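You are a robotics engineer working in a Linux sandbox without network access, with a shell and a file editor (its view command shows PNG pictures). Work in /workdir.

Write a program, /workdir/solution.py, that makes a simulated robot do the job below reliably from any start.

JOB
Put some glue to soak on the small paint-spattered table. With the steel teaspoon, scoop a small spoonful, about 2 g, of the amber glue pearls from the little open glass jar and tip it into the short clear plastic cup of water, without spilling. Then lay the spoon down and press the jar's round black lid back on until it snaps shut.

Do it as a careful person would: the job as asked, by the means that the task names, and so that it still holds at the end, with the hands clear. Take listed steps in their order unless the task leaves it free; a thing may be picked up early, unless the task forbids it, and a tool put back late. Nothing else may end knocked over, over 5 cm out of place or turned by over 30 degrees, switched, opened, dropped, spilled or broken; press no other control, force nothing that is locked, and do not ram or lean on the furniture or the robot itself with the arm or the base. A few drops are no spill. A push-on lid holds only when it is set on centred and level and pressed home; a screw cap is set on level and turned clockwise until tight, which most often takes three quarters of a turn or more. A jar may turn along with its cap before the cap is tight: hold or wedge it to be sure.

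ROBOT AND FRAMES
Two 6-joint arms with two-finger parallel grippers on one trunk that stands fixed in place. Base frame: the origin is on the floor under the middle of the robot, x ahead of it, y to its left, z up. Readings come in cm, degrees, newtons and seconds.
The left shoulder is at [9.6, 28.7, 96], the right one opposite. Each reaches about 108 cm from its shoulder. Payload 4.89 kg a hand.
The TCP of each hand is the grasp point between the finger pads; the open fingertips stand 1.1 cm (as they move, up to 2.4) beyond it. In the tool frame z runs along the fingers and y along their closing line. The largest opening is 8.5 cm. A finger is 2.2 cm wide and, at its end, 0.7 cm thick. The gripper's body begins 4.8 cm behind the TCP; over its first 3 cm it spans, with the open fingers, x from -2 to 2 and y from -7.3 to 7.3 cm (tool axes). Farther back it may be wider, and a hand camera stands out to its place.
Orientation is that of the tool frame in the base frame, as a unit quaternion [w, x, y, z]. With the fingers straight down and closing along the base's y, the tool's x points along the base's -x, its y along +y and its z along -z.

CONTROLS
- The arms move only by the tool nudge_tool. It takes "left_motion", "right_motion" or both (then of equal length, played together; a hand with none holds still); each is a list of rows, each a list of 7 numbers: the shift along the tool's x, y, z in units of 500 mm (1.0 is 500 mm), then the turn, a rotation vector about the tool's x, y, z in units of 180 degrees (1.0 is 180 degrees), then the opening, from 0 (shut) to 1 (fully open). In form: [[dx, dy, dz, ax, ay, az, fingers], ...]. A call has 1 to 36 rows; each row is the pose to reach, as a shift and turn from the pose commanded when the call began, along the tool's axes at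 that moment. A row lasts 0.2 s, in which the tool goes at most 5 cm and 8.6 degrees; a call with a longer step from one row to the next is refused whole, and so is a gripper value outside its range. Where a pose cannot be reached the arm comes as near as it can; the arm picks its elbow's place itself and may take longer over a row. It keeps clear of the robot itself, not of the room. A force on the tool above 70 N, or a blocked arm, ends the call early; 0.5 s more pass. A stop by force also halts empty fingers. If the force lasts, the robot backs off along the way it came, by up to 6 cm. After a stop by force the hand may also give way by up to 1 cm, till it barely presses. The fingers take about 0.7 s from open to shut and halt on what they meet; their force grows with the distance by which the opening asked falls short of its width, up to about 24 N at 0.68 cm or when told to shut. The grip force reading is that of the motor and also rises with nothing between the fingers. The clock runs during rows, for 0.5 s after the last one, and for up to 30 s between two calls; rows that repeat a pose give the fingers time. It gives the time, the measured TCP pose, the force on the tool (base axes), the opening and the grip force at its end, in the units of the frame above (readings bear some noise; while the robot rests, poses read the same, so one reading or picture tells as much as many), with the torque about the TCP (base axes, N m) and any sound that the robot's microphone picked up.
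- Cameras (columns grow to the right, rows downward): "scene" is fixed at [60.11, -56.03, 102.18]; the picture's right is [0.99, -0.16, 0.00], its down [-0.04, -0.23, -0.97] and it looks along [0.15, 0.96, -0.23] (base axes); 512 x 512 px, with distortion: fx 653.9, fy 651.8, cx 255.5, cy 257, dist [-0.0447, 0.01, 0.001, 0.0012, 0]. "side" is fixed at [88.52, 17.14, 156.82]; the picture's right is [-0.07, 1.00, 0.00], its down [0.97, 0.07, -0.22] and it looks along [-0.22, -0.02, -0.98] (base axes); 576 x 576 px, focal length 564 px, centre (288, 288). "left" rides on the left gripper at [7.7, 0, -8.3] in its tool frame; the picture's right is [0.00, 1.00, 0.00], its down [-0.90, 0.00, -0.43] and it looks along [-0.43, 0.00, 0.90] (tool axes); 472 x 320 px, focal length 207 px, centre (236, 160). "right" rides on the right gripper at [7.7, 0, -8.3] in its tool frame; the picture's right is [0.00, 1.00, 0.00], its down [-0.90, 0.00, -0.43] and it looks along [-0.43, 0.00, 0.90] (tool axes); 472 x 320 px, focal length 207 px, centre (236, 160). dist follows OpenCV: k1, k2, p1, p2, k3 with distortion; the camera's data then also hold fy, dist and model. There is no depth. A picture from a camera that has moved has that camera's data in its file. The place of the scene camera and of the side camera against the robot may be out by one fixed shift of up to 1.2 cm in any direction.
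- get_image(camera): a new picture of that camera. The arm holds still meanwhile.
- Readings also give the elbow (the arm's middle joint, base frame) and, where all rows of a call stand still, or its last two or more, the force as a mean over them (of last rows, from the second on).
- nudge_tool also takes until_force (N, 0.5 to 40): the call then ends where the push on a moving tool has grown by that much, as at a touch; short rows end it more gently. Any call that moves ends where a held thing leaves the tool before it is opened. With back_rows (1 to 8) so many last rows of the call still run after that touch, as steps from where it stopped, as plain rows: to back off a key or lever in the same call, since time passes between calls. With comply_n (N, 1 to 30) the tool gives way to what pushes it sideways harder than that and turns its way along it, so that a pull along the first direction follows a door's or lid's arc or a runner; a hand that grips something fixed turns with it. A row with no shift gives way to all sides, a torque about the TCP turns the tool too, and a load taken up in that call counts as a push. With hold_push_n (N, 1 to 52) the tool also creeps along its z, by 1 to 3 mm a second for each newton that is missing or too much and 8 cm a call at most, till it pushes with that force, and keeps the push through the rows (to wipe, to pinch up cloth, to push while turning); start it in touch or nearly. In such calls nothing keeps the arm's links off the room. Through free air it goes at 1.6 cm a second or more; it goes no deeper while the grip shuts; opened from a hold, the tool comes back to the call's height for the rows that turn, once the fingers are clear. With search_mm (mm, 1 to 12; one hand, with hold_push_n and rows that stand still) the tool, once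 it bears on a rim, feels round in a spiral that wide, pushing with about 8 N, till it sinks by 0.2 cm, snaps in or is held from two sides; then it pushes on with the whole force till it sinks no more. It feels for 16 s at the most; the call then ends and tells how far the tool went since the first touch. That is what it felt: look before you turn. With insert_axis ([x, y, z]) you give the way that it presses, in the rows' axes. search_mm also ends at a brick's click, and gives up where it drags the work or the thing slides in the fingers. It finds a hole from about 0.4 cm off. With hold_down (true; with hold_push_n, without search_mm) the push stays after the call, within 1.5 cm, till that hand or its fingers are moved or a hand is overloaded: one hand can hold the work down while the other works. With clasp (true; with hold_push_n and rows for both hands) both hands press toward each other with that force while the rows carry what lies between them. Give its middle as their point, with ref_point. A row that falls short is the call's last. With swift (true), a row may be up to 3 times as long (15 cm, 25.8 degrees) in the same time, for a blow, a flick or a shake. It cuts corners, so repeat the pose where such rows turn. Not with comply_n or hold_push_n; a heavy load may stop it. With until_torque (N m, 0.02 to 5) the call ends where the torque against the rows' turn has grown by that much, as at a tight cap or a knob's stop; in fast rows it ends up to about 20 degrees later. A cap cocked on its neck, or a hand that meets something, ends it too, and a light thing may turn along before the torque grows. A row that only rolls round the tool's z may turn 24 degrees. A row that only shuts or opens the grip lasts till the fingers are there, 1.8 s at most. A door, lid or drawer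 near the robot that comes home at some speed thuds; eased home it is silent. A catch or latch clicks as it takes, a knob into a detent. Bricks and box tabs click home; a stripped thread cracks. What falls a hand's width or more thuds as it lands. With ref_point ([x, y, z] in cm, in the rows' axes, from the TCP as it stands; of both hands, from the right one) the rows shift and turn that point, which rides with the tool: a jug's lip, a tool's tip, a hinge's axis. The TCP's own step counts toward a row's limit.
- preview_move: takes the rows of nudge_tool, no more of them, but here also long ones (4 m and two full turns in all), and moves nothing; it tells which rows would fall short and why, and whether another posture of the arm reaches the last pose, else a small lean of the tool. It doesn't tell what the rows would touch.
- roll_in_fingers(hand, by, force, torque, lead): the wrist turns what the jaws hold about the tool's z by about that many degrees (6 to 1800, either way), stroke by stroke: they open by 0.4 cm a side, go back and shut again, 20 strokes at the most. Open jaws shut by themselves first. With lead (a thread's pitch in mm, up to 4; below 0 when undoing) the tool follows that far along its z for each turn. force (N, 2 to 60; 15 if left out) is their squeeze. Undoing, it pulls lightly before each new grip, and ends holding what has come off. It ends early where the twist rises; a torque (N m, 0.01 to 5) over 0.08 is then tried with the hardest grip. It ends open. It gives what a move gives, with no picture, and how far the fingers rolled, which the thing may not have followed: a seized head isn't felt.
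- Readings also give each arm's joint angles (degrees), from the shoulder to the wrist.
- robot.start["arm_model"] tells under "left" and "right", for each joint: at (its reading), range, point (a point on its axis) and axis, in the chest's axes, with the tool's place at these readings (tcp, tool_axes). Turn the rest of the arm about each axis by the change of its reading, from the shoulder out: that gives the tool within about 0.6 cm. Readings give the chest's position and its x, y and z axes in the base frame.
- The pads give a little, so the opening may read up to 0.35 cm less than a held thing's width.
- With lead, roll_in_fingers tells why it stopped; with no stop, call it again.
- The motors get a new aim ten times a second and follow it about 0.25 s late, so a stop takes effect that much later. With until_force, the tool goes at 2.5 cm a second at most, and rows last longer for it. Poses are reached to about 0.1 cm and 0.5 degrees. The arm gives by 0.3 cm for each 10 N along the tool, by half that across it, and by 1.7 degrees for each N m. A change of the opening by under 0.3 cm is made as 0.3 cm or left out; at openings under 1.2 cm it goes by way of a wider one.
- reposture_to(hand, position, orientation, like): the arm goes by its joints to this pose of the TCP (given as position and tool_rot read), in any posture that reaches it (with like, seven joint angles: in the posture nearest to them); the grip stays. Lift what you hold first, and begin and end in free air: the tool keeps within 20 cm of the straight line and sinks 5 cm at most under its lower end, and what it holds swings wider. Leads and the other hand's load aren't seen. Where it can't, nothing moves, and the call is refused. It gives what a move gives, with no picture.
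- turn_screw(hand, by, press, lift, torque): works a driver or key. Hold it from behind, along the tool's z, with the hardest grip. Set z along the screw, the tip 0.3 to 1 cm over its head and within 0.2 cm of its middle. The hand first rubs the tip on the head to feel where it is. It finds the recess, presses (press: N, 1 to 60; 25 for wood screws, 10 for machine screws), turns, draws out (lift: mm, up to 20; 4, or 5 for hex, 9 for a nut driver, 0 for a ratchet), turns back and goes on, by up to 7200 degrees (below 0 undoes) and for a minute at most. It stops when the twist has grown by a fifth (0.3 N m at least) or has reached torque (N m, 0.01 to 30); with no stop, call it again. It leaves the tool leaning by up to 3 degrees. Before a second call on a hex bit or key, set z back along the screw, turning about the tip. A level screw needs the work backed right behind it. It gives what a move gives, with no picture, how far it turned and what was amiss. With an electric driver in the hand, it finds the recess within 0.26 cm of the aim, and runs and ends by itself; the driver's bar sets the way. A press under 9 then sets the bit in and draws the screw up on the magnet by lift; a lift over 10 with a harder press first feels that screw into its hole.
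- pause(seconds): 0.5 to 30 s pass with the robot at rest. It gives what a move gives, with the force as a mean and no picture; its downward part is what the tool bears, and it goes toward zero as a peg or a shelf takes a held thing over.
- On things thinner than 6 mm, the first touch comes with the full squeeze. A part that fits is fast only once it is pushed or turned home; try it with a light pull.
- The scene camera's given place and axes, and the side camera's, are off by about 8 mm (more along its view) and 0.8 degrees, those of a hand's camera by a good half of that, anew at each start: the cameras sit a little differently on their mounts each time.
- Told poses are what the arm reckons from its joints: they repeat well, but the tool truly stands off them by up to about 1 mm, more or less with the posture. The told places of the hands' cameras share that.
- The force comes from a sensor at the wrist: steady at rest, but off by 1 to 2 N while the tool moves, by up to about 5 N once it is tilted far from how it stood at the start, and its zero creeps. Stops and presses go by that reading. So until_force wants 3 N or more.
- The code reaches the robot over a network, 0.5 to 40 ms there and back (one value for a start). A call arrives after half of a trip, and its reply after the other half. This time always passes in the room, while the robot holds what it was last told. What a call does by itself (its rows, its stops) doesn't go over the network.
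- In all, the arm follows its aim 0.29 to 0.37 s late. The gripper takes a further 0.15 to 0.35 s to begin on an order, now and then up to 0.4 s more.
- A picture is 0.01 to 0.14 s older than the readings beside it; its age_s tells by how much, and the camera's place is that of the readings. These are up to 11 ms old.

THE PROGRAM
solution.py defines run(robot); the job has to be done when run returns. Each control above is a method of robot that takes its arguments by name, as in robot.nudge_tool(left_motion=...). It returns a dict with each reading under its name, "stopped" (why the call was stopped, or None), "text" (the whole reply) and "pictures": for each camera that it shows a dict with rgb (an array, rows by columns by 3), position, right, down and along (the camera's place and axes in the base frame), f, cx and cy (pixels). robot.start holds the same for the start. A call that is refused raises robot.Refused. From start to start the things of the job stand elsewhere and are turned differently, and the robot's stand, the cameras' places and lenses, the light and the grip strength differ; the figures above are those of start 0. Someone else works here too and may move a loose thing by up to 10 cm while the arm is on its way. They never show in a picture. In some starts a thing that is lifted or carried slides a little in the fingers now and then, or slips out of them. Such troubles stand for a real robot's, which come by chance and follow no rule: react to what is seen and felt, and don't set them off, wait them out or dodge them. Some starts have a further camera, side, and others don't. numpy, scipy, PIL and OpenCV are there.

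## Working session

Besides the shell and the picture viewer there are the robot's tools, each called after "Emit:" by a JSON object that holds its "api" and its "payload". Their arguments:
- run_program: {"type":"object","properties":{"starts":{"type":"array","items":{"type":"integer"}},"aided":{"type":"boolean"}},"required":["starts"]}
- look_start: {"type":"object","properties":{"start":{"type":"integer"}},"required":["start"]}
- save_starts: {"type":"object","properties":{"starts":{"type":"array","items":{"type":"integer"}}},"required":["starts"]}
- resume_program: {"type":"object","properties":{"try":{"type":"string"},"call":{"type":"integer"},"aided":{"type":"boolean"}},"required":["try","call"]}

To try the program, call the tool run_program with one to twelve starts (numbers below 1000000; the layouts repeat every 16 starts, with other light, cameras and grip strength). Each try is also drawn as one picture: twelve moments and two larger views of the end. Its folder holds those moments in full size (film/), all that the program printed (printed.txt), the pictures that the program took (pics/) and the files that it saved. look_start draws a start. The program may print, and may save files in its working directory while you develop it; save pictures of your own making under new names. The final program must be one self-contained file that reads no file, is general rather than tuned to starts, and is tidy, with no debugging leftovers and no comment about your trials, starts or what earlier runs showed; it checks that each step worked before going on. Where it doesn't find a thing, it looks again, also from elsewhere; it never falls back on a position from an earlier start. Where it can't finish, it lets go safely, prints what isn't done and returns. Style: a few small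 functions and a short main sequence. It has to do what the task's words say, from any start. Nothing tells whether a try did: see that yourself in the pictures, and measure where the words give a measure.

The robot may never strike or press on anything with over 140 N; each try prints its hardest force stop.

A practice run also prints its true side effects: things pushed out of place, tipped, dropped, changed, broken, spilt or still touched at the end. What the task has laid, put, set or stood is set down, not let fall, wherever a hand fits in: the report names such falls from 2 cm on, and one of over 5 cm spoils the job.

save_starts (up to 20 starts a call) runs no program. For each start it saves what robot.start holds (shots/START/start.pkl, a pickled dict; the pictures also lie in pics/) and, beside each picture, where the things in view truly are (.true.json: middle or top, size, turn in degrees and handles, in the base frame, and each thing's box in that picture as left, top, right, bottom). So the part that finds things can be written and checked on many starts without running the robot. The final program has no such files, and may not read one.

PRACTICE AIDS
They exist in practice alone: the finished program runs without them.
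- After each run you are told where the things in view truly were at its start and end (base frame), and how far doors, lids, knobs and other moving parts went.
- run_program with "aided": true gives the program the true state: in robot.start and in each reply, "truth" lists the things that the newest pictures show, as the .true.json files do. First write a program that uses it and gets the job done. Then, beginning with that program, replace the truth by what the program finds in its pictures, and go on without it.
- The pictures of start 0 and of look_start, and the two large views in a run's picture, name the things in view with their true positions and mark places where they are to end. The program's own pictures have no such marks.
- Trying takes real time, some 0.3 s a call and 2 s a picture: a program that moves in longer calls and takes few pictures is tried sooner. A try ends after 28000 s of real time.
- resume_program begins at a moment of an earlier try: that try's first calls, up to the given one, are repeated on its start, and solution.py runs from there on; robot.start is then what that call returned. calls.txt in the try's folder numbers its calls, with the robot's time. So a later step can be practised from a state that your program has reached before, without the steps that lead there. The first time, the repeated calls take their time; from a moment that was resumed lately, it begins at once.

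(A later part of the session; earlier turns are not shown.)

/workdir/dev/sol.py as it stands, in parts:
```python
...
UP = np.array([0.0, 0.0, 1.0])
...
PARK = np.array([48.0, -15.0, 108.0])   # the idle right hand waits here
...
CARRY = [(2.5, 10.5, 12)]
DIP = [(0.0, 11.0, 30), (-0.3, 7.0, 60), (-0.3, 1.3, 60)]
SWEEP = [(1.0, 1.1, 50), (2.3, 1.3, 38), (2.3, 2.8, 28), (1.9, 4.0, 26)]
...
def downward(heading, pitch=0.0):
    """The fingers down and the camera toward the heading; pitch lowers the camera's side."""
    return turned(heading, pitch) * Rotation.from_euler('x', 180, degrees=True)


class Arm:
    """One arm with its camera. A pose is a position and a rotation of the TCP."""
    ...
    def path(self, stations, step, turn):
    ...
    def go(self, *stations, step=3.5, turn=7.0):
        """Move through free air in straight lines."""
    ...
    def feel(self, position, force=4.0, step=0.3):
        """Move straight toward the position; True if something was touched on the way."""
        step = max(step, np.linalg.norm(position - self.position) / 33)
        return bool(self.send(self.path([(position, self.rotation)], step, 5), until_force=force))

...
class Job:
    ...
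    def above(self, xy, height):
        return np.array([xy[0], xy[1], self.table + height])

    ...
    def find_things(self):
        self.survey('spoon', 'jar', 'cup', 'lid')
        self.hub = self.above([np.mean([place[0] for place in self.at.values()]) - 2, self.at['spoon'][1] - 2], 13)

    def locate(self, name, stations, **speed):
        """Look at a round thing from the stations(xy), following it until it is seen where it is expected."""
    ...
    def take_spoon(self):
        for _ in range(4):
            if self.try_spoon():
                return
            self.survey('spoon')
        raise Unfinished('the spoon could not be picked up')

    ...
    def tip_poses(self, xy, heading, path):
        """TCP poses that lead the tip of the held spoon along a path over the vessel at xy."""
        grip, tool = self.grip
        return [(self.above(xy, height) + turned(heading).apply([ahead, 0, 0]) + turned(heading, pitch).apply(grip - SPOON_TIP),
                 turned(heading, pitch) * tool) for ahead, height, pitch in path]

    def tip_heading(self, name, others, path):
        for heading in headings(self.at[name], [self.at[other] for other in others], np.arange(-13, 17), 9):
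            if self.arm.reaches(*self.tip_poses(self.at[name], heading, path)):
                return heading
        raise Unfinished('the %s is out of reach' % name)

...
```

```bash
cd /workdir; for d in runs/023_*; do echo "== $d"; cat $d/log.txt | cut -c1-220; done
```

```text
== runs/023_start41
fix [ 0.08  0.33 -0.8 ] [0.41 0.02 0.14] 66.09
  spoon [ 88.26  32.83 227.81] score 1.11
(jar 0.40) (cup 0.39) (lid 0.38) spoon look [ 88.21  32.83 227.84] score 1.11 offset 0
spoon look [ 88.23  32.88 228.1 ] score 1.02 offset 0
touch True [ 0.02 -0.01 -0.09]
width 0.81
held [ 0.1  1.  -0.1]  0.85/0.76 fill 0.01 0.81
(cup 0.33) locate cup [75.71 11.01] moved 0.02
(jar 0.43) locate jar [75.02 21.81] moved 0.08
held [0.  1.3 0.1]  0.78/0.75 fill 0.00 0.81
scoop heading 180
pitch 38 held [ 0.1  0.1 -0.3] * 0.61/0.34 fill 2.14 0.81
pitch 40 held [-0.1 -1.7 -0.1]  0.58/0.42 fill 2.11 0.81
pitch 42 held [-0.   1.4  0.1]  0.56/0.42 fill 1.91 0.81
pitch 44 held [-0.   0.7 -0. ]  0.55/0.45 fill 2.01 0.81
pitch 46 held [-0.   0.6 -0.3]  0.69/0.58 fill 1.26 0.81
(cup 0.34) locate cup [75.73 11.  ] moved 0.02
(jar 0.44) locate jar [75.02 21.82] moved 0.01
held [-0.1  0.1 -0.5] * 0.89/0.47 fill 0.01 0.81
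scoop heading 180
pitch 38 held [0.1 0.3 0.2] * 0.61/0.35 fill 1.98 0.81
pitch 40 held [ 0.  -0.2 -0. ]  0.72/0.71 fill 1.79 0.81
pitch 42 held [ 0.   0.6 -0.4]  0.59/0.44 fill 1.92 0.81
pitch 44 held [ 0.  -0.2 -0.2]  0.70/0.66 fill 1.92 0.81
pitch 46 held [-0.   0.5 -0.3] * 0.71/0.46 fill 1.64 0.81
(cup 0.21) locate cup [75.65 10.94] moved 0.10
held [ 0.  -0.2  0.3] * 0.80/0.48 fill 1.58 0.81
held [ 0.   0.6 -0.1]  0.82/0.74 fill 0.00 0.81
lay True [-0.02  0.05  0.01]
(lid 0.43) locate lid [87.99 18.83] moved 0.06
lid touch True [0.04 0.01 0.93] heading 180
width 7.23
(jar 0.44) locate jar [75.04 21.82] moved 0.02
set True [ 0.05 -0.02  6.57] gap 5.01 heading 145 7.23
search 3 [0.05 0.07 5.86] gap 4.30 False
top True 7.69
press 20 7.65 False
press 35 7.51 True
== runs/023_start42
fix [-0.24 -0.24 -0.77] [-0.2  -0.32  0.46] 66.02
  spoon [80.54 36.81 99.26] score 0.98
(jar 0.39) (cup 0.34) (lid 0.39) spoon look [80.6  36.83 99.91] score 1.00 offset 0
spoon look [80.47 36.8  98.77] score 0.81 offset 0
touch True [ 0.02 -0.04 -0.05]
width 0.8
held [-0.1  1.1  0.4] * 0.99/0.61 fill 0.01 0.8
(cup 0.33) locate cup [72.55 11.49] moved 0.04
(jar 0.40) locate jar [69.91 21.9 ] moved 0.07
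held [ 0.1 -0.2 -0.2] * 0.79/0.59 fill 0.00 0.8
scoop heading 180
pitch 38 held [-0.1 -0.8  0.5] * 0.63/0.30 fill 1.94 0.8
pitch 40 held [-0.   0.1 -0.2]  0.49/0.39 fill 1.96 0.8
pitch 42 held [-0.  -0.8 -0.3]  0.55/0.41 fill 1.78 0.8
pitch 44 held [ 0.1 -0.4 -0.5]  0.49/0.38 fill 1.63 0.8
(cup 0.30) locate cup [72.52 11.45] moved 0.04
held [-0.  -0.8 -0.1]  0.85/0.70 fill 1.68 0.8
held [ 0.   1.1 -0.2]  1.02/0.92 fill 0.00 0.8
lay True [ 0.04 -0.01  0.  ]
(lid 0.42) locate lid [82.95 18.87] moved 0.09
lid touch True [ 0.05 -0.01  1.06] heading 180
width 7.24
(jar 0.41) locate jar [69.99 21.87] moved 0.09
set True [-0.    0.03  6.67] gap 4.99 heading 155 7.24
search 3 [-0.36  0.04  5.96] gap 4.28 False
top True 7.8
press 20 7.62 True
== runs/023_start43
fix [ 0.18 -0.03  0.76] [-0.15  0.07  0.03] 65.99
  spoon [ 94.43  38.64 347.59] score 0.82
(jar 0.29) (cup 0.41) (lid 0.32) spoon look [ 94.3   38.58 348.34] score 1.08 offset 0
spoon look [ 94.26  38.72 346.84] score 0.93 offset 0
touch True [ 0.04 -0.02  0.07]
width 0.76
held [0.1 1.1 0.3] * 0.96/0.67 fill 0.03 0.76
(cup 0.35) locate cup [76.09 12.64] moved 0.01
(jar 0.42) locate jar [89.96  9.64] moved 0.08
held [ 0.2 -0.6  0.4] * 0.65/0.42 fill 0.00 0.76
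scoop heading 210
pitch 38 held [-0.2 -1.7 -0.3]  0.58/0.32 fill 2.22 0.76
pitch 40 held [-0.3  2.9 -0.2]  0.58/0.26 fill 2.14 0.76
pitch 42 held [-0.3  0.5  0.4] * 0.60/0.24 fill 2.24 0.76
pitch 44 held [ 0.7  0.7 -0.4]  0.57/0.30 fill 2.02 0.76
pitch 46 held [ 0.3  5.  -0.2]  0.59/0.28 fill 1.85 0.76
pitch 48 held [ 0.8  0.9 -0.3]  0.54/0.30 fill 1.69 0.76
(cup 0.29) locate cup [76.09 12.61] moved 0.04
held [0.3 5.6 0. ] * 0.89/0.25 fill 1.10 0.76
held [-0.   0.5 -0.2]  1.02/0.93 fill 0.00 0.76
lay True [ 0.01 -0.01  0.09]
(lid 0.38) locate lid [93.01 18.92] moved 0.07
lid touch True [0.03 0.01 1.05] heading 205
width 7.25
(jar 0.37) locate jar [89.98  9.59] moved 0.05
set True [ 0.06 -0.    6.59] gap 4.97 heading 180 7.25
search 3 [-0.15  0.16  5.91] gap 4.29 False
top True 7.79
press 20 7.64 True
== runs/023_start44
fix [-0.13 -0.22  0.28] [ 0.71 -0.24 -0.18] 66.01
  spoon [88.45 36.62 55.45] score 0.92
(jar 0.46) (cup 0.48) (lid 0.33) spoon look [88.48 36.52 56.89] score 0.89 offset 0
spoon look [88.4  36.63 55.28] score 0.72 offset 0
touch True [ 0.05 -0.    0.04]
width 0.75
held [ 0.2  1.8 -0.5] * 0.80/0.18 fill 0.03 0.75
(cup 0.46) locate cup [74.43 11.27] moved 0.03
(jar 0.48) locate jar [70.33 22.61] moved 0.07
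held [-0.  -1.2 -0.1]  0.79/0.74 fill 0.02 0.75
scoop heading 180
pitch 38 held [-0.  -0.4 -0.2]  0.67/0.53 fill 2.23 0.75
pitch 40 held [ 0.  -4.  -0.6]  0.57/0.53 fill 2.19 0.75
pitch 42 held [0.  0.2 0.2]  0.55/0.51 fill 2.09 0.75
pitch 44 held [-0.  -0.5  0.5]  0.55/0.48 fill 1.91 0.75
pitch 46 held [-0.  -0.8  0.3]  0.59/0.55 fill 2.06 0.75
pitch 48 held [ 0.  -0.6 -0.1]  0.51/0.46 fill 2.07 0.75
pitch 50 held [-0.  -2.4  0. ]  0.60/0.53 fill 1.40 0.75
(cup 0.42) locate cup [74.42 11.24] moved 0.03
held [ 0.   0.9 -0.3]  0.79/0.74 fill 1.37 0.75
held [-0.   0.5 -0. ]  1.01/0.99 fill 0.00 0.75
lay True [0.04 0.06 0.04]
(lid 0.40) locate lid [88.03 19.06] moved 0.22
lid touch True [0.04 0.09 1.06] heading 180
width 7.23
(jar 0.56) locate jar [70.34 22.64] moved 0.03
set True [ 0.07 -0.08  6.  ] gap 4.34 heading 170 7.23
top True 7.79
press 20 7.62 True
== runs/023_start45
fix [-0.08  0.1   0.68] [ 0.43  0.14 -0.28] 66.19
  spoon [ 88.8   40.44 350.75] score 0.86
(jar 0.49) (cup 0.41) (lid 0.35) spoon look [ 88.71  40.46 350.27] score 1.13 offset 0
spoon look [ 88.7   40.49 350.06] score 1.05 offset 0
touch True [ 0.02 -0.   -0.04]
width 0.77
held [0.  0.1 0.2]  0.91/0.77 fill 0.02 0.77
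(cup 0.39) locate cup [77.64 10.49] moved 0.01
(jar 0.52) locate jar [72.8  23.38] moved 0.04
held [-0.   1.  -0.2] * 0.69/0.52 fill 0.00 0.77
scoop heading 180
pitch 38 held [-0.2  5.9  0.8]  0.58/0.36 fill 2.03 0.77
pitch 40 held [-0.1  3.9  1.2]  0.52/0.26 fill 2.00 0.77
pitch 42 held [-0.1  3.7  1. ] * 0.62/0.28 fill 1.97 0.77
pitch 44 held [-0.1  0.7  0.2] * 0.61/0.37 fill 2.06 0.77
pitch 46 held [-0.2  5.5  0.5]  0.58/0.49 fill 2.11 0.77
pitch 48 held [ 0.1 -5.8 -0.6] * 0.63/0.41 fill 2.12 0.77
pitch 50 held [-0.3 11.2  1.3] * 0.61/0.31 fill 0.80 0.77
(cup 0.40) locate cup [77.64 10.49] moved 0.00
(jar 0.50) locate jar [72.81 23.38] moved 0.01
held [-0.2 -1.3 -0.9] * 0.70/0.47 fill 0.00 0.77
scoop heading 180
pitch 38 held [ 0.4 -2.3  0.1]  0.54/0.36 fill 1.12 0.77
(cup 0.39) locate cup [77.64 10.5 ] moved 0.01
(jar 0.51) locate jar [72.79 23.41] moved 0.04
held [-0.  -0.1 -0.2]  0.67/0.60 fill 0.00 0.77
scoop heading 180
pitch 38 held [ 0.6 -0.7 -0.8]  0.54/0.34 fill 1.05 0.77
(cup 0.40) locate cup [77.65 10.49] moved 0.01
(jar 0.50) locate jar [72.8  23.38] moved 0.04
held [ 0.  -0.1  0.3]  0.67/0.59 fill 0.00 0.77
scoop heading 180
pitch 38 held [0.4 1.7 0.5]  0.59/0.40 fill 0.97 0.77
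(cup 0.41) locate cup [77.65 10.49] moved 0.01
(jar 0.50) locate jar [72.79 23.4 ] moved 0.02
held [-0.  -2.9 -0.9]  0.67/0.65 fill 0.00 0.77
scoop heading 180
pitch 38 held [0.4 0.4 0.7] * 0.62/0.31 fill 0.52 0.77
(cup 0.39) locate cup [77.66 10.48] moved 0.02
(jar 0.50) locate jar [72.83 23.37] moved 0.04
held [-0.4  0.2 -1. ] * 0.66/0.26 fill 0.00 0.77
scoop heading 180
pitch 38 held [ 0.3 -0.2  0.7]  0.54/0.37 fill 1.01 0.77
Not done: no spoonful of the right size was scooped
== runs/023_start46
fix [-0.01  0.04 -0.53] [ 0.32 -0.17 -0.44] 66.08
  spoon [84.92 38.98  9.47] score 1.06
(jar 0.43) (cup 0.38) (lid 0.33) spoon look [84.96 38.85 10.48] score 1.12 offset 6
spoon look [84.85 38.96  9.16] score 0.72 offset 6
touch True [ 0.   -0.01 -0.  ]
width 0.79
held [-0.1  1.2 -0. ] * 0.94/0.74 fill 0.01 0.79
(cup 0.32) locate cup [80.76 14.5 ] moved 0.01
(jar 0.45) locate jar [72.52 28.07] moved 0.12
held [0.  0.4 0.5] * 0.84/0.49 fill 0.00 0.79
scoop heading 180
pitch 38 held [-0.2  1.8  1.2]  0.57/0.37 fill 1.90 0.79
pitch 40 held [0.8 5.8 0.7]  0.52/0.34 fill 1.97 0.79
pitch 42 held [-0.4  7.6  0.8]  0.59/0.29 fill 2.03 0.79
pitch 44 held [-0.4  8.4  0.9] * 0.64/0.42 fill 2.17 0.79
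pitch 46 held [0.6 2.8 0.2] * 0.64/0.34 fill 1.62 0.79
(cup 0.28) locate cup [80.83 14.47] moved 0.07
held [ -0.3 -11.3  -1.6] * 0.79/0.44 fill 2.29 0.79
held [ 0.1 -0.4 -0.2]  1.01/0.84 fill 0.00 0.79
lay True [0.02 0.   0.  ]
(lid 0.38) locate lid [87.98 23.96] moved 0.05
lid touch True [0.   0.05 1.03] heading 180
width 7.24
(jar 0.46) locate jar [72.61 28.06] moved 0.09
set True [ 0.06 -0.05  6.62] gap 5.02 heading 180 7.24
search 3 [-0.04  0.11  5.93] gap 4.33 False
top True 7.74
press 20 7.69 False
press 35 7.56 True
== runs/023_start47
fix [-0.28  0.17 -0.18] [-0.05 -0.16 -0.25] 66.11
  spoon [ 89.33  41.82 292.43] score 0.81
(jar 0.44) (cup 0.43) (lid 0.33) spoon look [ 89.34  41.81 292.72] score 1.08 offset 0
spoon look [ 89.37  41.84 292.27] score 1.01 offset 0
touch True [ 0.02 -0.03  0.03]
width 0.8
held [ 0.   3.9 -0.5] * 0.75/0.36 fill 0.00 0.76
(cup 0.43) locate cup [71.26 14.14] moved 0.01
(jar 0.52) locate jar [76.35 24.72] moved 0.06
held [-0.1  1.6  0.1]  0.74/0.61 fill 0.00 0.76
scoop heading 180
pitch 38 held [ 0.4  4.3 -0.3]  0.54/0.14 fill 2.22 0.72
pitch 40 held [0.4 3.5 0.3]  0.49/0.24 fill 2.08 0.72
pitch 42 held [0.6 6.8 0.3]  0.55/0.23 fill 2.31 0.72
pitch 44 held [0.2 8.2 0.9]  0.48/0.25 fill 2.24 0.72
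pitch 46 held [0.6 3.2 0.2]  0.51/0.15 fill 2.31 0.72
pitch 48 held [-0.3 10.6  1.2]  0.48/0.15 fill 2.16 0.72
pitch 50 held [ 0.6  4.  -0. ]  0.60/0.06 fill 1.80 0.72
pitch 52 held [0.6 7.  0. ]  0.53/0.22 fill 1.58 0.72
(cup 0.29) locate cup [71.26 14.11] moved 0.03
held [0.6 7.  0.2] * 0.78/0.36 fill 0.74 0.72
held [ 0.  -0.4 -0.3]  0.88/0.77 fill 0.00 0.72
lay True [0.04 0.   0.37]
(lid 0.35) locate lid [87.96 23.99] moved 0.11
lid touch True [0.05 0.04 1.05] heading 180
width 7.24
(jar 0.54) locate jar [76.57 24.66] moved 0.22
set True [ 0.05 -0.01  6.61] gap 4.93 heading 185 7.24
search 3 [-0.09  0.1   5.96] gap 4.28 False
top True 7.8
press 20 7.72 False
press 35 7.61 True
== runs/023_start48
fix [-0.05  0.32  0.93] [ 0.    0.15 -0.26] 65.89
  spoon [87.03 32.34 25.55] score 1.05
(jar 0.40) (cup 0.40) (lid 0.44) spoon look [87.01 32.26 25.66] score 1.04 offset 0
spoon look [87.03 32.25 25.87] score 0.81 offset 0
touch True [-0.02 -0.01  0.05]
width 0.81
held [-0.1  0.1  0.2] * 0.87/0.55 fill 0.00 0.81
(cup 0.31) locate cup [77.84 10.97] moved 0.02
(jar 0.46) locate jar [77.56 20.93] moved 0.05
held [-0.   1.7  0.2] * 0.86/0.68 fill 0.00 0.81
scoop heading 180
pitch 38 held [ 0.  -0.7 -0.4] * 0.62/0.43 fill 2.19 0.81
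pitch 40 held [-0.3 -1.5 -1.8]  0.56/0.45 fill 2.18 0.81
pitch 42 held [-0.  -0.7  0.5] * 0.61/0.32 fill 2.06 0.81
pitch 44 held [ 0.1 -0.5 -0.4]  0.59/0.34 fill 1.69 0.81
(cup 0.20) locate cup [77.85 10.9 ] moved 0.07
held [ 0.  -0.5 -0.4] * 0.97/0.69 fill 1.67 0.81
held [-0.   2.  -0.1]  1.07/0.96 fill 0.00 0.81
lay True [0.05 0.   0.03]
(lid 0.49) locate lid [92.89 18.92] moved 0.12
lid touch True [-0.03 -0.02  1.09] heading 180
width 7.25
(jar 0.45) locate jar [77.59 20.9 ] moved 0.04
set True [-0.03 -0.01  6.73] gap 5.01 heading 140 7.25
search 3 [-0.09  0.58  6.07] gap 4.35 False
top True 7.84
press 20 7.78 False
press 35 7.67 True
```

```bash
cd /workdir && cat > dev/held.py <<'E'
import sys,pickle,numpy as np,cv2
rows=[]
for r in sys.argv[1:]:
    sh=pickle.load(open(r+'/shots.pkl','rb'))[0]
    ims=[]
    for i,s in enumerate(sh):
        if s[0]=='held':
            im=(255*(s[1]['rgb'][...,::-1]/255)**.7).astype(np.uint8)[:230,186:286].copy()
            im=cv2.resize(im,None,fx=1.5,fy=1.5,interpolation=cv2.INTER_CUBIC); cv2.putText(im,'%s:%d'%(r[-2:],i),(2,340),0,.5,(0,255,255)); ims.append(im)
    ims=ims[:13]
    while len(ims)<13: ims.append(np.zeros_like(ims[0]))
    rows.append(np.hstack(ims))
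cv2.imwrite('v.png',np.vstack(rows))
E
python3 dev/held.py runs/023_start43 runs/023_start45 runs/023_start46 runs/023_start47
```

```text
(no output)
```

View /workdir/v.png

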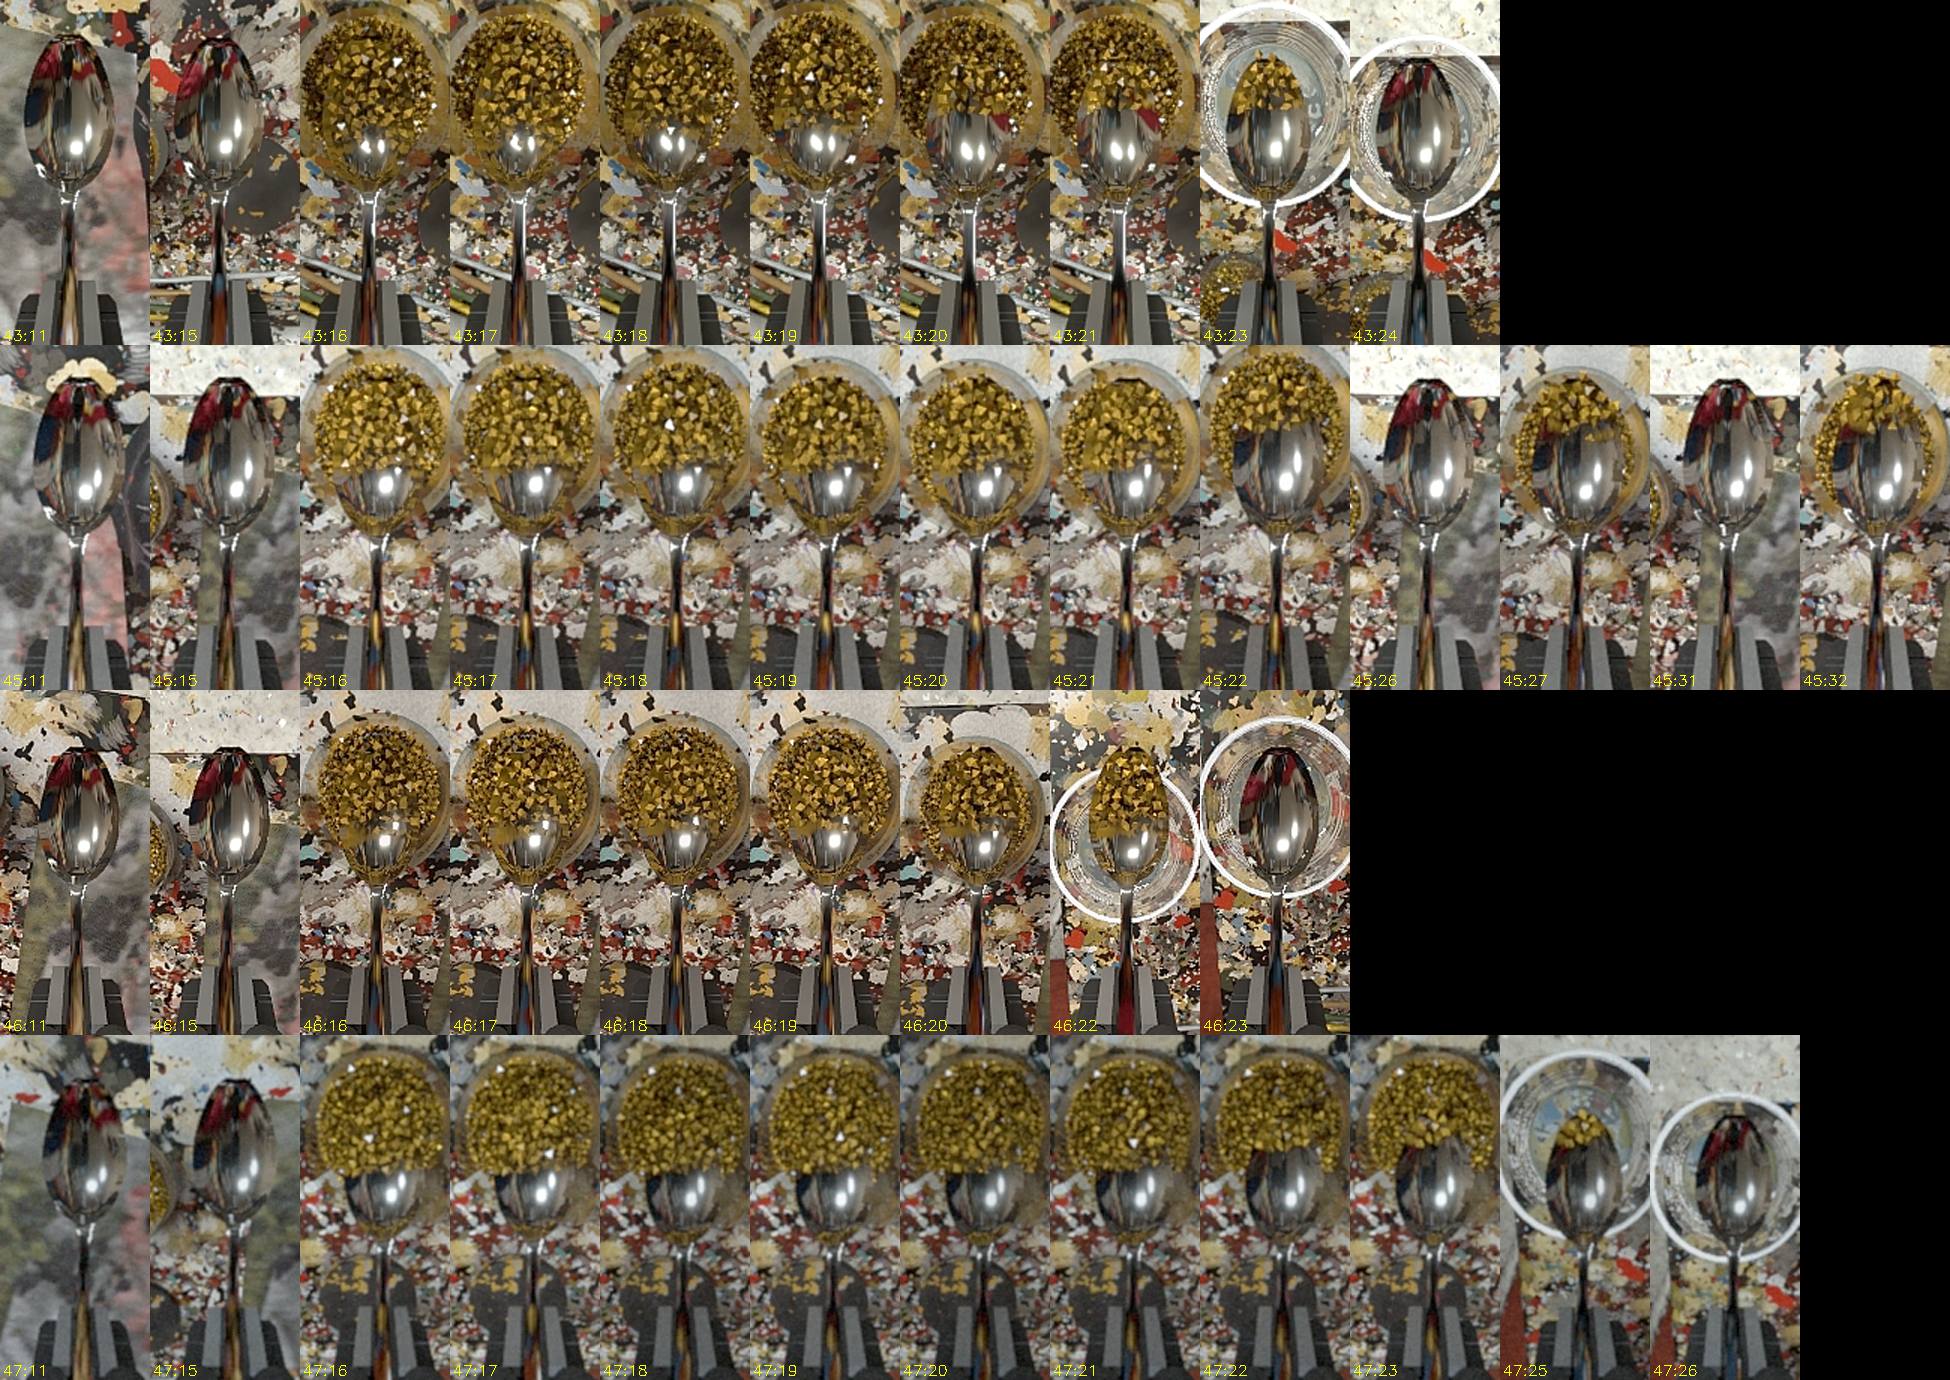

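```bash
cd /workdir && cat > dev/e5.py <<'E'

def run(robot):
    globals()['print'] = functools.partial(builtins.print, file=open('log.txt', 'w'), flush=True)
    Arm(robot, 'right').go((PARK, downward(180)))
    job = Job(robot); arm = job.arm; bursts = []
    def burst(tag=''):
        p, r = arm.position, arm.rotation; frames = []
        side = r.apply([0, 1, 0]); ahead = np.cross(side, UP) * -1
        for a, s in ((0, .7), (-.7, 0), (0, -.7), (0, 0)):
            arm.go((p + a * ahead + s * side, r), step=.5)
            rep = robot.get_image(camera='left')
            frames.append((rep['pictures']['left'], arm.position, arm.rotation, arm.width, [t for t in (rep['truth']['things'] if isinstance(rep['truth'], dict) else rep['truth']) if t['name'] == 'teaspoon']))
        bursts.append((tag, frames, job.grip)); print(tag, arm.width, frames[-1][4])
        return 0
    job.see_held_spoon = burst
    try:
        job.find_things(); job.take_spoon()
        job.grip = job.grip[0], Rotation.from_euler('y', -1.5, degrees=True) * job.grip[1]
        jar = job.locate('jar', lambda xy: [(job.above(xy + [4, side], 15), downward(180)) for side in (-7, 7)])
        heading = job.tip_heading('jar', ['cup'], DIP + SWEEP); P = lambda path: job.tip_poses(jar, heading, path)
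        arm.go(*P(CARRY)); burst('empty')
        arm.go(*P(DIP[:2])); print('touch', arm.feel(P(DIP)[2][0], step=.5))
        arm.go(*P(SWEEP), step=.5, turn=2.5)
        for pitch in (40, 44, 46, 48):
            arm.go(*P([(1.5, 4.0, pitch)]), step=1, turn=1.5)
            arm.go(*P([(1.5, 5.5, 25), (1.5, 7.5, 15)]), step=1, turn=3); burst('low%d' % pitch)
            if pitch in (40, 46):
                arm.go(*P([(0, 8.5, 28)]), step=1, turn=3); burst('steep%d' % pitch)
            arm.go(*P([(1.5, 5.5, 25)]), step=1, turn=3)
        arm.go(*P(CARRY), step=1, turn=3)
        arm.go(*job.tip_poses(job.at['cup'], 180, CARRY), step=1.2, turn=3); burst('cup')
    except Slipped:
        print('SLIPPED', arm.text)
    finally:
        pickle.dump((bursts, arm.fix, job.table), open('bursts.pkl', 'wb'))
E
cat dev/sol.py dev/e5.py > solution.py; python3 -c "import solution"; grep -n truth dev/exp*.py | head -5
```

```text
dev/exp1.py:4:    T = {t['name']: t for t in robot.start['truth']}
dev/exp1.py:9:        for t in r['truth']:
dev/exp3.py:4:    T = {t['name']: t for t in robot.start['truth']}
dev/exp3.py:9:        for t in r['truth']:
dev/exp5.py:7:        print(name, a.p, a.r['stopped'], a.width, a.force, [(t['centre'], t['tilt']) for t in r['truth'] if t['name'] in ('teaspoon', 'glue pearls jar')])
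```

Emit:
{"api": "run_program", "payload": {"starts": [43,45,46,47,33,36], "aided": true}}

```text
start 43: the program ran to its end; ended at 58 s after 34 calls; force stops 0; side effects: none; picture: runs/024_start43/film.png
truly, at the start (base frame, cm): teaspoon middle [94.4, 38.7, 67.1], turned -12.0 degrees; glue pearls jar middle [90.0, 9.7, 68.5], turned 21.0 degrees; plastic water cup middle [76.1, 12.7, 69.9], turned 4.0 degrees; water lily slat middle [44.5, 65.9, 97.9], turned 0.0 degrees; coppered lily slat middle [52.4, 65.9, 97.9], turned 0.0 degrees; laurel slat middle [36.8, 65.8, 97.6], turned 0.0 degrees; square-headed lily slat middle [60.6, 65.9, 98.2], turned 0.0 degrees; silvered olive slat middle [29.0, 65.8, 97.5], turned 0.0 degrees; pale lily slat middle [69.1, 65.9, 98.1], turned 0.0 degrees; olive slat middle [21.2, 65.8, 97.5], turned 0.0 degrees; hook chain middle [26.8, 62.2, 68.5], turned to 0.0 degrees (shut -70.0, open 70.0); paint rag middle [78.3, 45.6, 67.9], its own corners [[70.0, 44.1, 65.7], [83.7, 41.1, 66.4], [86.0, 46.0, 66.4], [73.0, 49.4, 66.1]], 36% lying open; grape slat middle [77.9, 65.9, 98.0], turned 0.0 degrees; bead string middle [24.7, 61.9, 65.7]; olive slat middle [13.7, 65.7, 97.0], turned 0.0 degrees
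truly, at the end (base frame, cm): teaspoon middle [91.7, 39.0, 67.1], turned -13.0 degrees; glue pearls jar middle [90.0, 9.7, 68.5], turned 21.0 degrees; plastic water cup middle [76.1, 12.7, 69.9], turned 4.0 degrees; plastic palette middle [89.3, 37.0, 66.2], turned -90.0 degrees; rinsing mug middle [86.0, 52.4, 69.6], turned 135.0 degrees; paint rag middle [78.3, 45.6, 67.9], its own corners [[70.0, 44.1, 65.7], [83.6, 41.2, 66.4], [86.0, 46.0, 66.4], [73.0, 49.4, 66.1]], 36% lying open; fine brush middle [108.0, 37.3, 84.9], turned 77.0 degrees; wicker basket middle [109.2, 41.2, 79.2], turned -88.0 degrees; picture card middle [108.8, 41.8, 84.5], turned -90.0 degrees; dark blue pot lid middle [109.6, 33.3, 73.6], turned -92.0 degrees; glue pearls lid middle [93.0, 19.0, 66.6], turned -90.0 degrees; raw sienna paint pot middle [109.6, 51.1, 70.6], turned -88.0 degrees; green earth pot lid middle [109.6, 25.6, 73.6], turned -88.0 degrees; green earth paint pot middle [109.6, 25.6, 70.6], turned -88.0 degrees; speckled pot tray middle [112.6, 42.2, 67.3], turned -90.0 degrees; fine brush middle [100.9, 17.7, 66.2], turned 94.0 degrees
truly, parts that move: hook chain turns from -70 (shut) to 70 (open) degrees: 0 at the start, 0 to 0 on the way, 0 at the end

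start 45: the program ran to its end; ended at 178 s after 133 calls; force stops 0; side effects: spoon is still touched; something was spilt; picture: runs/024_start45/film.png
truly, at the start (base frame, cm): teaspoon middle [88.8, 40.4, 67.1], turned -9.0 degrees; glue pearls jar middle [72.8, 23.4, 68.5], turned 175.0 degrees; plastic water cup middle [77.6, 10.5, 69.9], turned -102.0 degrees; square-headed lily slat middle [55.6, 65.9, 98.2], turned 0.0 degrees; coppered lily slat middle [47.5, 65.9, 97.9], turned 0.0 degrees; pale lily slat middle [64.1, 65.9, 98.1], turned 0.0 degrees; water lily slat middle [39.5, 65.9, 97.9], turned 0.0 degrees; grape slat middle [72.9, 65.9, 98.0], turned 0.0 degrees; paint rag middle [73.3, 45.6, 67.9], its own corners [[65.0, 44.1, 65.7], [78.7, 41.1, 66.4], [81.0, 46.0, 66.4], [68.0, 49.4, 66.1]], 36% lying open; rinsing mug middle [81.0, 52.4, 69.6], turned 135.0 degrees; plastic palette middle [84.3, 37.0, 66.2], turned -90.0 degrees
truly, at the end (base frame, cm): teaspoon middle [81.8, 10.4, 77.6], turned 179.0 degrees; glue pearls jar middle [72.8, 23.4, 68.5], turned 175.0 degrees; plastic water cup middle [77.6, 10.5, 69.9], turned -102.0 degrees; glue pearls lid middle [88.0, 19.0, 66.6], turned -90.0 degrees; fine brush middle [95.9, 17.7, 66.2], turned 94.0 degrees; fine brush middle [97.8, 15.4, 66.4], turned 87.0 degrees; fine brush middle [99.3, 14.9, 66.3], turned 87.0 degrees; fine brush middle [100.5, 13.2, 66.3], turned 87.0 degrees; dark green pot lid middle [104.6, 7.8, 73.6], turned -92.0 degrees; red ochre pot lid middle [104.6, 13.7, 73.6], turned -89.0 degrees; fine brush middle [105.6, 13.4, 74.2], turned 95.0 degrees; dark green paint pot middle [104.6, 7.8, 70.6], turned -92.0 degrees; red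 ochre paint pot middle [104.6, 13.7, 70.6], turned -89.0 degrees; violet pot lid middle [104.6, 19.7, 73.6], turned -91.0 degrees; fine brush middle [106.4, 17.2, 74.2], turned 95.0 degrees; violet paint pot middle [104.6, 19.7, 70.6], turned -91.0 degrees

start 46: the program ran to its end; ended at 174 s after 138 calls; force stops 0; side effects: spoon is still touched; something was spilt; picture: runs/024_start46/film.png
truly, at the start (base frame, cm): teaspoon middle [85.0, 39.0, 67.1], turned 10.0 degrees; glue pearls jar middle [72.6, 28.1, 68.5], turned 164.0 degrees; plastic water cup middle [80.8, 14.5, 69.9], turned -80.0 degrees; square-headed lily slat middle [55.6, 70.9, 98.2], turned 0.0 degrees; pale lily slat middle [64.1, 70.9, 98.1], turned 0.0 degrees; coppered lily slat middle [47.5, 70.9, 97.9], turned 0.0 degrees; grape slat middle [72.9, 70.9, 98.0], turned 0.0 degrees; water lily slat middle [39.5, 70.9, 97.9], turned 0.0 degrees; paint rag middle [73.4, 50.6, 67.9], its own corners [[65.0, 49.1, 65.7], [78.7, 46.1, 66.4], [81.0, 51.0, 66.4], [68.0, 54.4, 66.1]], 36% lying open; laurel slat middle [31.8, 70.8, 97.6], turned 0.0 degrees; rinsing mug middle [81.0, 57.4, 69.6], turned 135.0 degrees; silvered olive slat middle [24.0, 70.8, 97.5], turned 0.0 degrees; plastic palette middle [84.3, 42.0, 66.2], turned -90.0 degrees; hook chain middle [21.9, 67.2, 68.5], turned to 0.0 degrees (shut -70.0, open 70.0); glue pearls lid middle [88.0, 24.0, 66.6], turned -90.0 degrees; olive slat middle [16.3, 70.8, 97.5], turned 0.0 degrees
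truly, at the end (base frame, cm): teaspoon middle [84.9, 14.5, 77.7], turned -180.0 degrees; glue pearls jar middle [72.6, 28.1, 68.5], turned 164.0 degrees; plastic water cup middle [80.8, 14.5, 69.9], turned -80.0 degrees; glue pearls lid middle [88.0, 24.0, 66.6], turned -90.0 degrees; fine brush middle [95.9, 22.7, 66.2], turned 94.0 degrees; fine brush middle [97.8, 20.4, 66.4], turned 87.0 degrees; dark green pot lid middle [104.6, 12.8, 73.6], turned -92.0 degrees; fine brush middle [99.3, 19.9, 66.3], turned 87.0 degrees; red ochre pot lid middle [104.6, 18.7, 73.6], turned -89.0 degrees; fine brush middle [100.5, 18.2, 66.3], turned 87.0 degrees; fine brush middle [105.6, 18.4, 74.2], turned 95.0 degrees; dark green paint pot middle [104.6, 12.8, 70.6], turned -92.0 degrees; red ochre paint pot middle [104.6, 18.7, 70.6], turned -89.0 degrees; violet pot lid middle [104.6, 24.7, 73.6], turned -91.0 degrees; fine brush middle [106.4, 22.2, 74.2], turned 95.0 degrees; violet paint pot middle [104.6, 24.7, 70.6], turned -91.0 degrees
truly, parts that move: hook chain turns from -70 (shut) to 70 (open) degrees: 0 at the start, 0 to 0 on the way, 0 at the end

start 47: the program ran to its end; ended at 56 s after 33 calls; force stops 0; side effects: none; picture: runs/024_start47/film.png
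truly, at the start (base frame, cm): teaspoon middle [89.4, 41.7, 67.2], turned -68.0 degrees; glue pearls jar middle [76.4, 24.7, 68.5], turned -157.0 degrees; plastic water cup middle [71.3, 14.1, 69.9], turned 169.0 degrees; square-headed lily slat middle [55.6, 70.9, 98.2], turned 0.0 degrees; pale lily slat middle [64.1, 70.9, 98.1], turned 0.0 degrees; coppered lily slat middle [47.4, 70.9, 97.9], turned 0.0 degrees; water lily slat middle [39.5, 70.9, 97.9], turned 0.0 degrees; grape slat middle [72.9, 70.9, 98.0], turned 0.0 degrees; laurel slat middle [31.8, 70.8, 97.6], turned 0.0 degrees; silvered olive slat middle [24.0, 70.8, 97.5], turned 0.0 degrees; paint rag middle [73.3, 50.6, 67.9], its own corners [[65.0, 49.1, 65.7], [78.7, 46.1, 66.4], [81.0, 51.0, 66.4], [68.0, 54.4, 66.1]], 36% lying open; rinsing mug middle [81.0, 57.4, 69.6], turned 135.0 degrees; olive slat middle [16.2, 70.8, 97.5], turned 0.0 degrees
truly, at the end (base frame, cm): teaspoon middle [87.0, 45.9, 67.0], turned -69.0 degrees; glue pearls jar middle [76.4, 24.7, 68.5], turned -157.0 degrees; plastic water cup middle [71.3, 14.1, 69.9], turned 169.0 degrees; plastic palette middle [84.4, 42.0, 66.2], turned -90.0 degrees; rinsing mug middle [81.0, 57.4, 69.6], turned 135.0 degrees; paint rag middle [73.3, 50.6, 67.9], its own corners [[65.0, 49.1, 65.7], [78.7, 46.2, 66.4], [81.0, 51.0, 66.4], [68.0, 54.4, 66.1]], 36% lying open; fine brush middle [103.0, 42.3, 84.9], turned 77.0 degrees; red pot lid middle [104.6, 44.2, 73.6], turned -89.0 degrees; picture card middle [103.8, 46.8, 84.5], turned -90.0 degrees; wicker basket middle [104.2, 46.2, 79.2], turned -88.0 degrees; dark blue pot lid middle [104.6, 38.3, 73.6], turned -92.0 degrees; white pot lid middle [104.6, 50.2, 73.6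], turned -91.0 degrees; red paint pot middle [104.6, 44.2, 70.6], turned -89.0 degrees; dark blue paint pot middle [104.6, 38.3, 70.6], turned -92.0 degrees; white paint pot middle [104.6, 50.2, 70.6], turned -91.0 degrees; glue pearls lid middle [88.0, 24.0, 66.6], turned -90.0 degrees

start 33: the program ran to its end; ended at 164 s after 131 calls; force stops 0; side effects: spoon is still touched; picture: runs/024_start33/film.png
truly, at the start (base frame, cm): teaspoon middle [82.7, 31.0, 67.1], turned -176.0 degrees; glue pearls jar middle [75.0, 22.0, 68.5], turned -90.0 degrees; plastic water cup middle [76.4, 12.1, 69.9], turned -113.0 degrees; coppered lily slat middle [47.5, 65.9, 97.9], turned 0.0 degrees; square-headed lily slat middle [55.6, 65.9, 98.2], turned 0.0 degrees; water lily slat middle [39.5, 65.9, 97.9], turned 0.0 degrees; pale lily slat middle [64.1, 65.9, 98.1], turned 0.0 degrees; paint rag middle [73.3, 45.6, 67.9], its own corners [[65.0, 44.1, 65.7], [78.7, 41.1, 66.4], [81.0, 46.0, 66.4], [68.0, 49.4, 66.1]], 36% lying open; grape slat middle [72.9, 65.9, 98.0], turned 0.0 degrees; rinsing mug middle [81.0, 52.4, 69.6], turned 135.0 degrees; plastic palette middle [84.3, 37.0, 66.2], turned -90.0 degrees
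truly, at the end (base frame, cm): teaspoon middle [80.6, 12.1, 77.7], turned 179.0 degrees; glue pearls jar middle [75.0, 22.0, 68.5], turned -90.0 degrees; plastic water cup middle [76.4, 12.1, 69.9], turned -113.0 degrees; glue pearls lid middle [88.0, 19.0, 66.6], turned -90.0 degrees; fine brush middle [95.9, 17.7, 66.2], turned 94.0 degrees; fine brush middle [97.8, 15.4, 66.4], turned 87.0 degrees; fine brush middle [99.3, 14.9, 66.3], turned 87.0 degrees; fine brush middle [100.5, 13.2, 66.3], turned 87.0 degrees; red ochre pot lid middle [104.6, 13.7, 73.6], turned -89.0 degrees; dark green pot lid middle [104.6, 7.8, 73.6], turned -92.0 degrees; fine brush middle [105.6, 13.4, 74.2], turned 95.0 degrees; red ochre paint pot middle [104.6, 13.7, 70.6], turned -89.0 degrees; dark green paint pot middle [104.6, 7.8, 70.6], turned -92.0 degrees; fine brush middle [106.4, 17.2, 74.2], turned 95.0 degrees; violet paint pot middle [104.6, 19.7, 70.6], turned -91.0 degrees; green earth pot lid middle [104.6, 25.6, 73.6], turned -88.0 degrees

start 36: the program ran to its end; ended at 170 s after 133 calls; force stops 0; side effects: spoon is still touched; picture: runs/024_start36/film.png
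truly, at the start (base frame, cm): teaspoon middle [78.8, 36.0, 67.0], turned 18.0 degrees; glue pearls jar middle [71.7, 22.8, 68.5], turned 72.0 degrees; plastic water cup middle [73.4, 12.7, 69.9], turned -173.0 degrees; square-headed lily slat middle [55.6, 65.9, 98.2], turned 0.0 degrees; paint rag middle [73.3, 45.6, 67.9], its own corners [[65.0, 44.1, 65.7], [78.7, 41.1, 66.4], [81.0, 46.0, 66.4], [68.0, 49.4, 66.1]], 36% lying open; pale lily slat middle [64.1, 65.9, 98.1], turned 0.0 degrees; coppered lily slat middle [47.5, 65.9, 97.9], turned 0.0 degrees; grape slat middle [72.9, 65.9, 98.0], turned 0.0 degrees; water lily slat middle [39.5, 65.9, 97.9], turned 0.0 degrees; rinsing mug middle [81.0, 52.4, 69.6], turned 135.0 degrees; laurel slat middle [31.8, 65.8, 97.6], turned 0.0 degrees; plastic palette middle [84.3, 37.0, 66.2], turned -90.0 degrees; silvered olive slat middle [24.0, 65.8, 97.5], turned 0.0 degrees; glue pearls lid middle [88.0, 19.0, 66.6], turned -90.0 degrees
truly, at the end (base frame, cm): teaspoon middle [78.8, 12.8, 77.7], turned -180.0 degrees; glue pearls jar middle [72.0, 22.7, 68.5], turned 76.0 degrees; plastic water cup middle [73.4, 12.7, 69.9], turned -173.0 degrees; glue pearls lid middle [88.0, 19.0, 66.6], turned -90.0 degrees; fine brush middle [95.9, 17.7, 66.2], turned 94.0 degrees; fine brush middle [97.8, 15.4, 66.4], turned 87.0 degrees; fine brush middle [99.3, 14.9, 66.3], turned 87.0 degrees; fine brush middle [100.5, 13.2, 66.3], turned 87.0 degrees; red ochre pot lid middle [104.6, 13.7, 73.6], turned -89.0 degrees; dark green pot lid middle [104.6, 7.8, 73.6], turned -92.0 degrees; fine brush middle [105.6, 13.4, 74.2], turned 95.0 degrees; violet pot lid middle [104.6, 19.7, 73.6], turned -91.0 degrees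; red ochre paint pot middle [104.6, 13.7, 70.6], turned -89.0 degrees; dark green paint pot middle [104.6, 7.8, 70.6], turned -92.0 degrees; plastic palette middle [84.3, 36.9, 66.2], turned -90.0 degrees; violet paint pot middle [104.6, 19.7, 70.6], turned -91.0 degrees
```

```bash
cd /workdir; cat > dev/b1.py <<'E'
import sys,pickle,glob; sys.path.insert(0,'dev')
from sol import *
np.set_printoptions(suppress=True,precision=2)
rows=[]
for r in sorted(glob.glob(sys.argv[1])):
    B,fix,z=pickle.load(open(r+'/bursts.pkl','rb')); ims=[]
    for tag,fr,grip in B:
        pic,p,R,w,T=fr[-1]
        if T:
            t=T[0]; print(r[-2:],tag,w,'centre in tool',R.inv().apply(np.array(t['centre'])-p),'tilt',t['tilt'],'toolpitch %.1f'%R.as_euler('ZYX',degrees=True)[1],'handle',R.inv().apply(np.array(t['handles'][0])-p))
        S=np.array([f[0]['rgb'] for f in fr],np.float32)[:,:190,176:296]
        im=np.vstack([255*(S.mean(0)[...,::-1]/255)**.7,np.repeat((np.log(S+20).std(0).mean(2)*700)[...,None],3,2)])
        ims.append(np.clip(im,0,255).astype(np.uint8))
    while len(ims)<9: ims.append(np.zeros_like(ims[0]))
    rows.append(np.hstack(ims))
cv2.imwrite('v.png',np.vstack([np.hstack(rows[i:i+2]) for i in range(0,len(rows),2)]))
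E
python3 dev/b1.py 'runs/024_*'
```

```text
33  0.79 centre in tool [2.69 0.05 1.57] tilt 4 toolpitch 0.3 handle [0.69 0.03 1.69]
33 empty 0.79 centre in tool [2.61 0.05 1.5 ] tilt 12 toolpitch 16.2 handle [ 0.7  -0.03  1.74]
33 low40 0.79 centre in tool [2.59 0.01 1.57] tilt 14 toolpitch 18.6 handle [0.63 0.01 1.71]
33 steep40 0.79 centre in tool [2.61 0.06 1.59] tilt 27 toolpitch 31.9 handle [ 0.69 -0.04  1.73]
33 low44 0.79 centre in tool [2.6  0.04 1.59] tilt 14 toolpitch 18.6 handle [ 0.64 -0.05  1.73]
33 low46 0.79 centre in tool [ 2.61 -0.01  1.61] tilt 15 toolpitch 18.8 handle [ 0.65 -0.01  1.75]
33 steep46 0.79 centre in tool [ 2.59 -0.03  1.64] tilt 27 toolpitch 31.7 handle [ 0.67 -0.03  1.77]
33 low48 0.79 centre in tool [2.57 0.01 1.59] tilt 15 toolpitch 18.8 handle [0.73 0.02 1.79]
33 cup 0.79 centre in tool [2.62 0.02 1.55] tilt 12 toolpitch 15.7 handle [0.71 0.02 1.77]
36  0.81 centre in tool [ 2.1  -0.01  2.09] tilt 8 toolpitch -0.3 handle [0.19 0.04 1.88]
36 empty 0.75 centre in tool [ 1.61 -0.02  2.28] tilt 15 toolpitch 2.2 handle [-0.31 -0.03  1.85]
36 low40 0.68 centre in tool [ 0.83 -0.04  2.07] tilt 15 toolpitch 5.5 handle [-1.11  0.05  1.75]
36 steep40 0.68 centre in tool [0.81 0.   2.12] tilt 28 toolpitch 17.9 handle [-1.18 -0.01  1.82]
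36 low44 0.68 centre in tool [ 0.84 -0.01  2.12] tilt 15 toolpitch 5.0 handle [-1.1  -0.02  1.79]
36 low46 0.68 centre in tool [ 0.79 -0.03  2.05] tilt 15 toolpitch 5.0 handle [-1.13 -0.04  1.82]
36 steep46 0.68 centre in tool [0.72 0.02 2.06] tilt 28 toolpitch 18.1 handle [-1.14  0.01  1.82]
36 low48 0.68 centre in tool [ 0.84 -0.03  2.1 ] tilt 15 toolpitch 5.0 handle [-1.1  -0.03  1.77]
36 cup 0.68 centre in tool [ 0.77 -0.01  2.1 ] tilt 12 toolpitch 2.5 handle [-1.14 -0.01  1.78]Traceback (most recent call last):
  File "/workdir/dev/b1.py", line 14, in <module>
    while len(ims)<9: ims.append(np.zeros_like(ims[0]))
                                               ~~~^^^
IndexError: list index out of range
```

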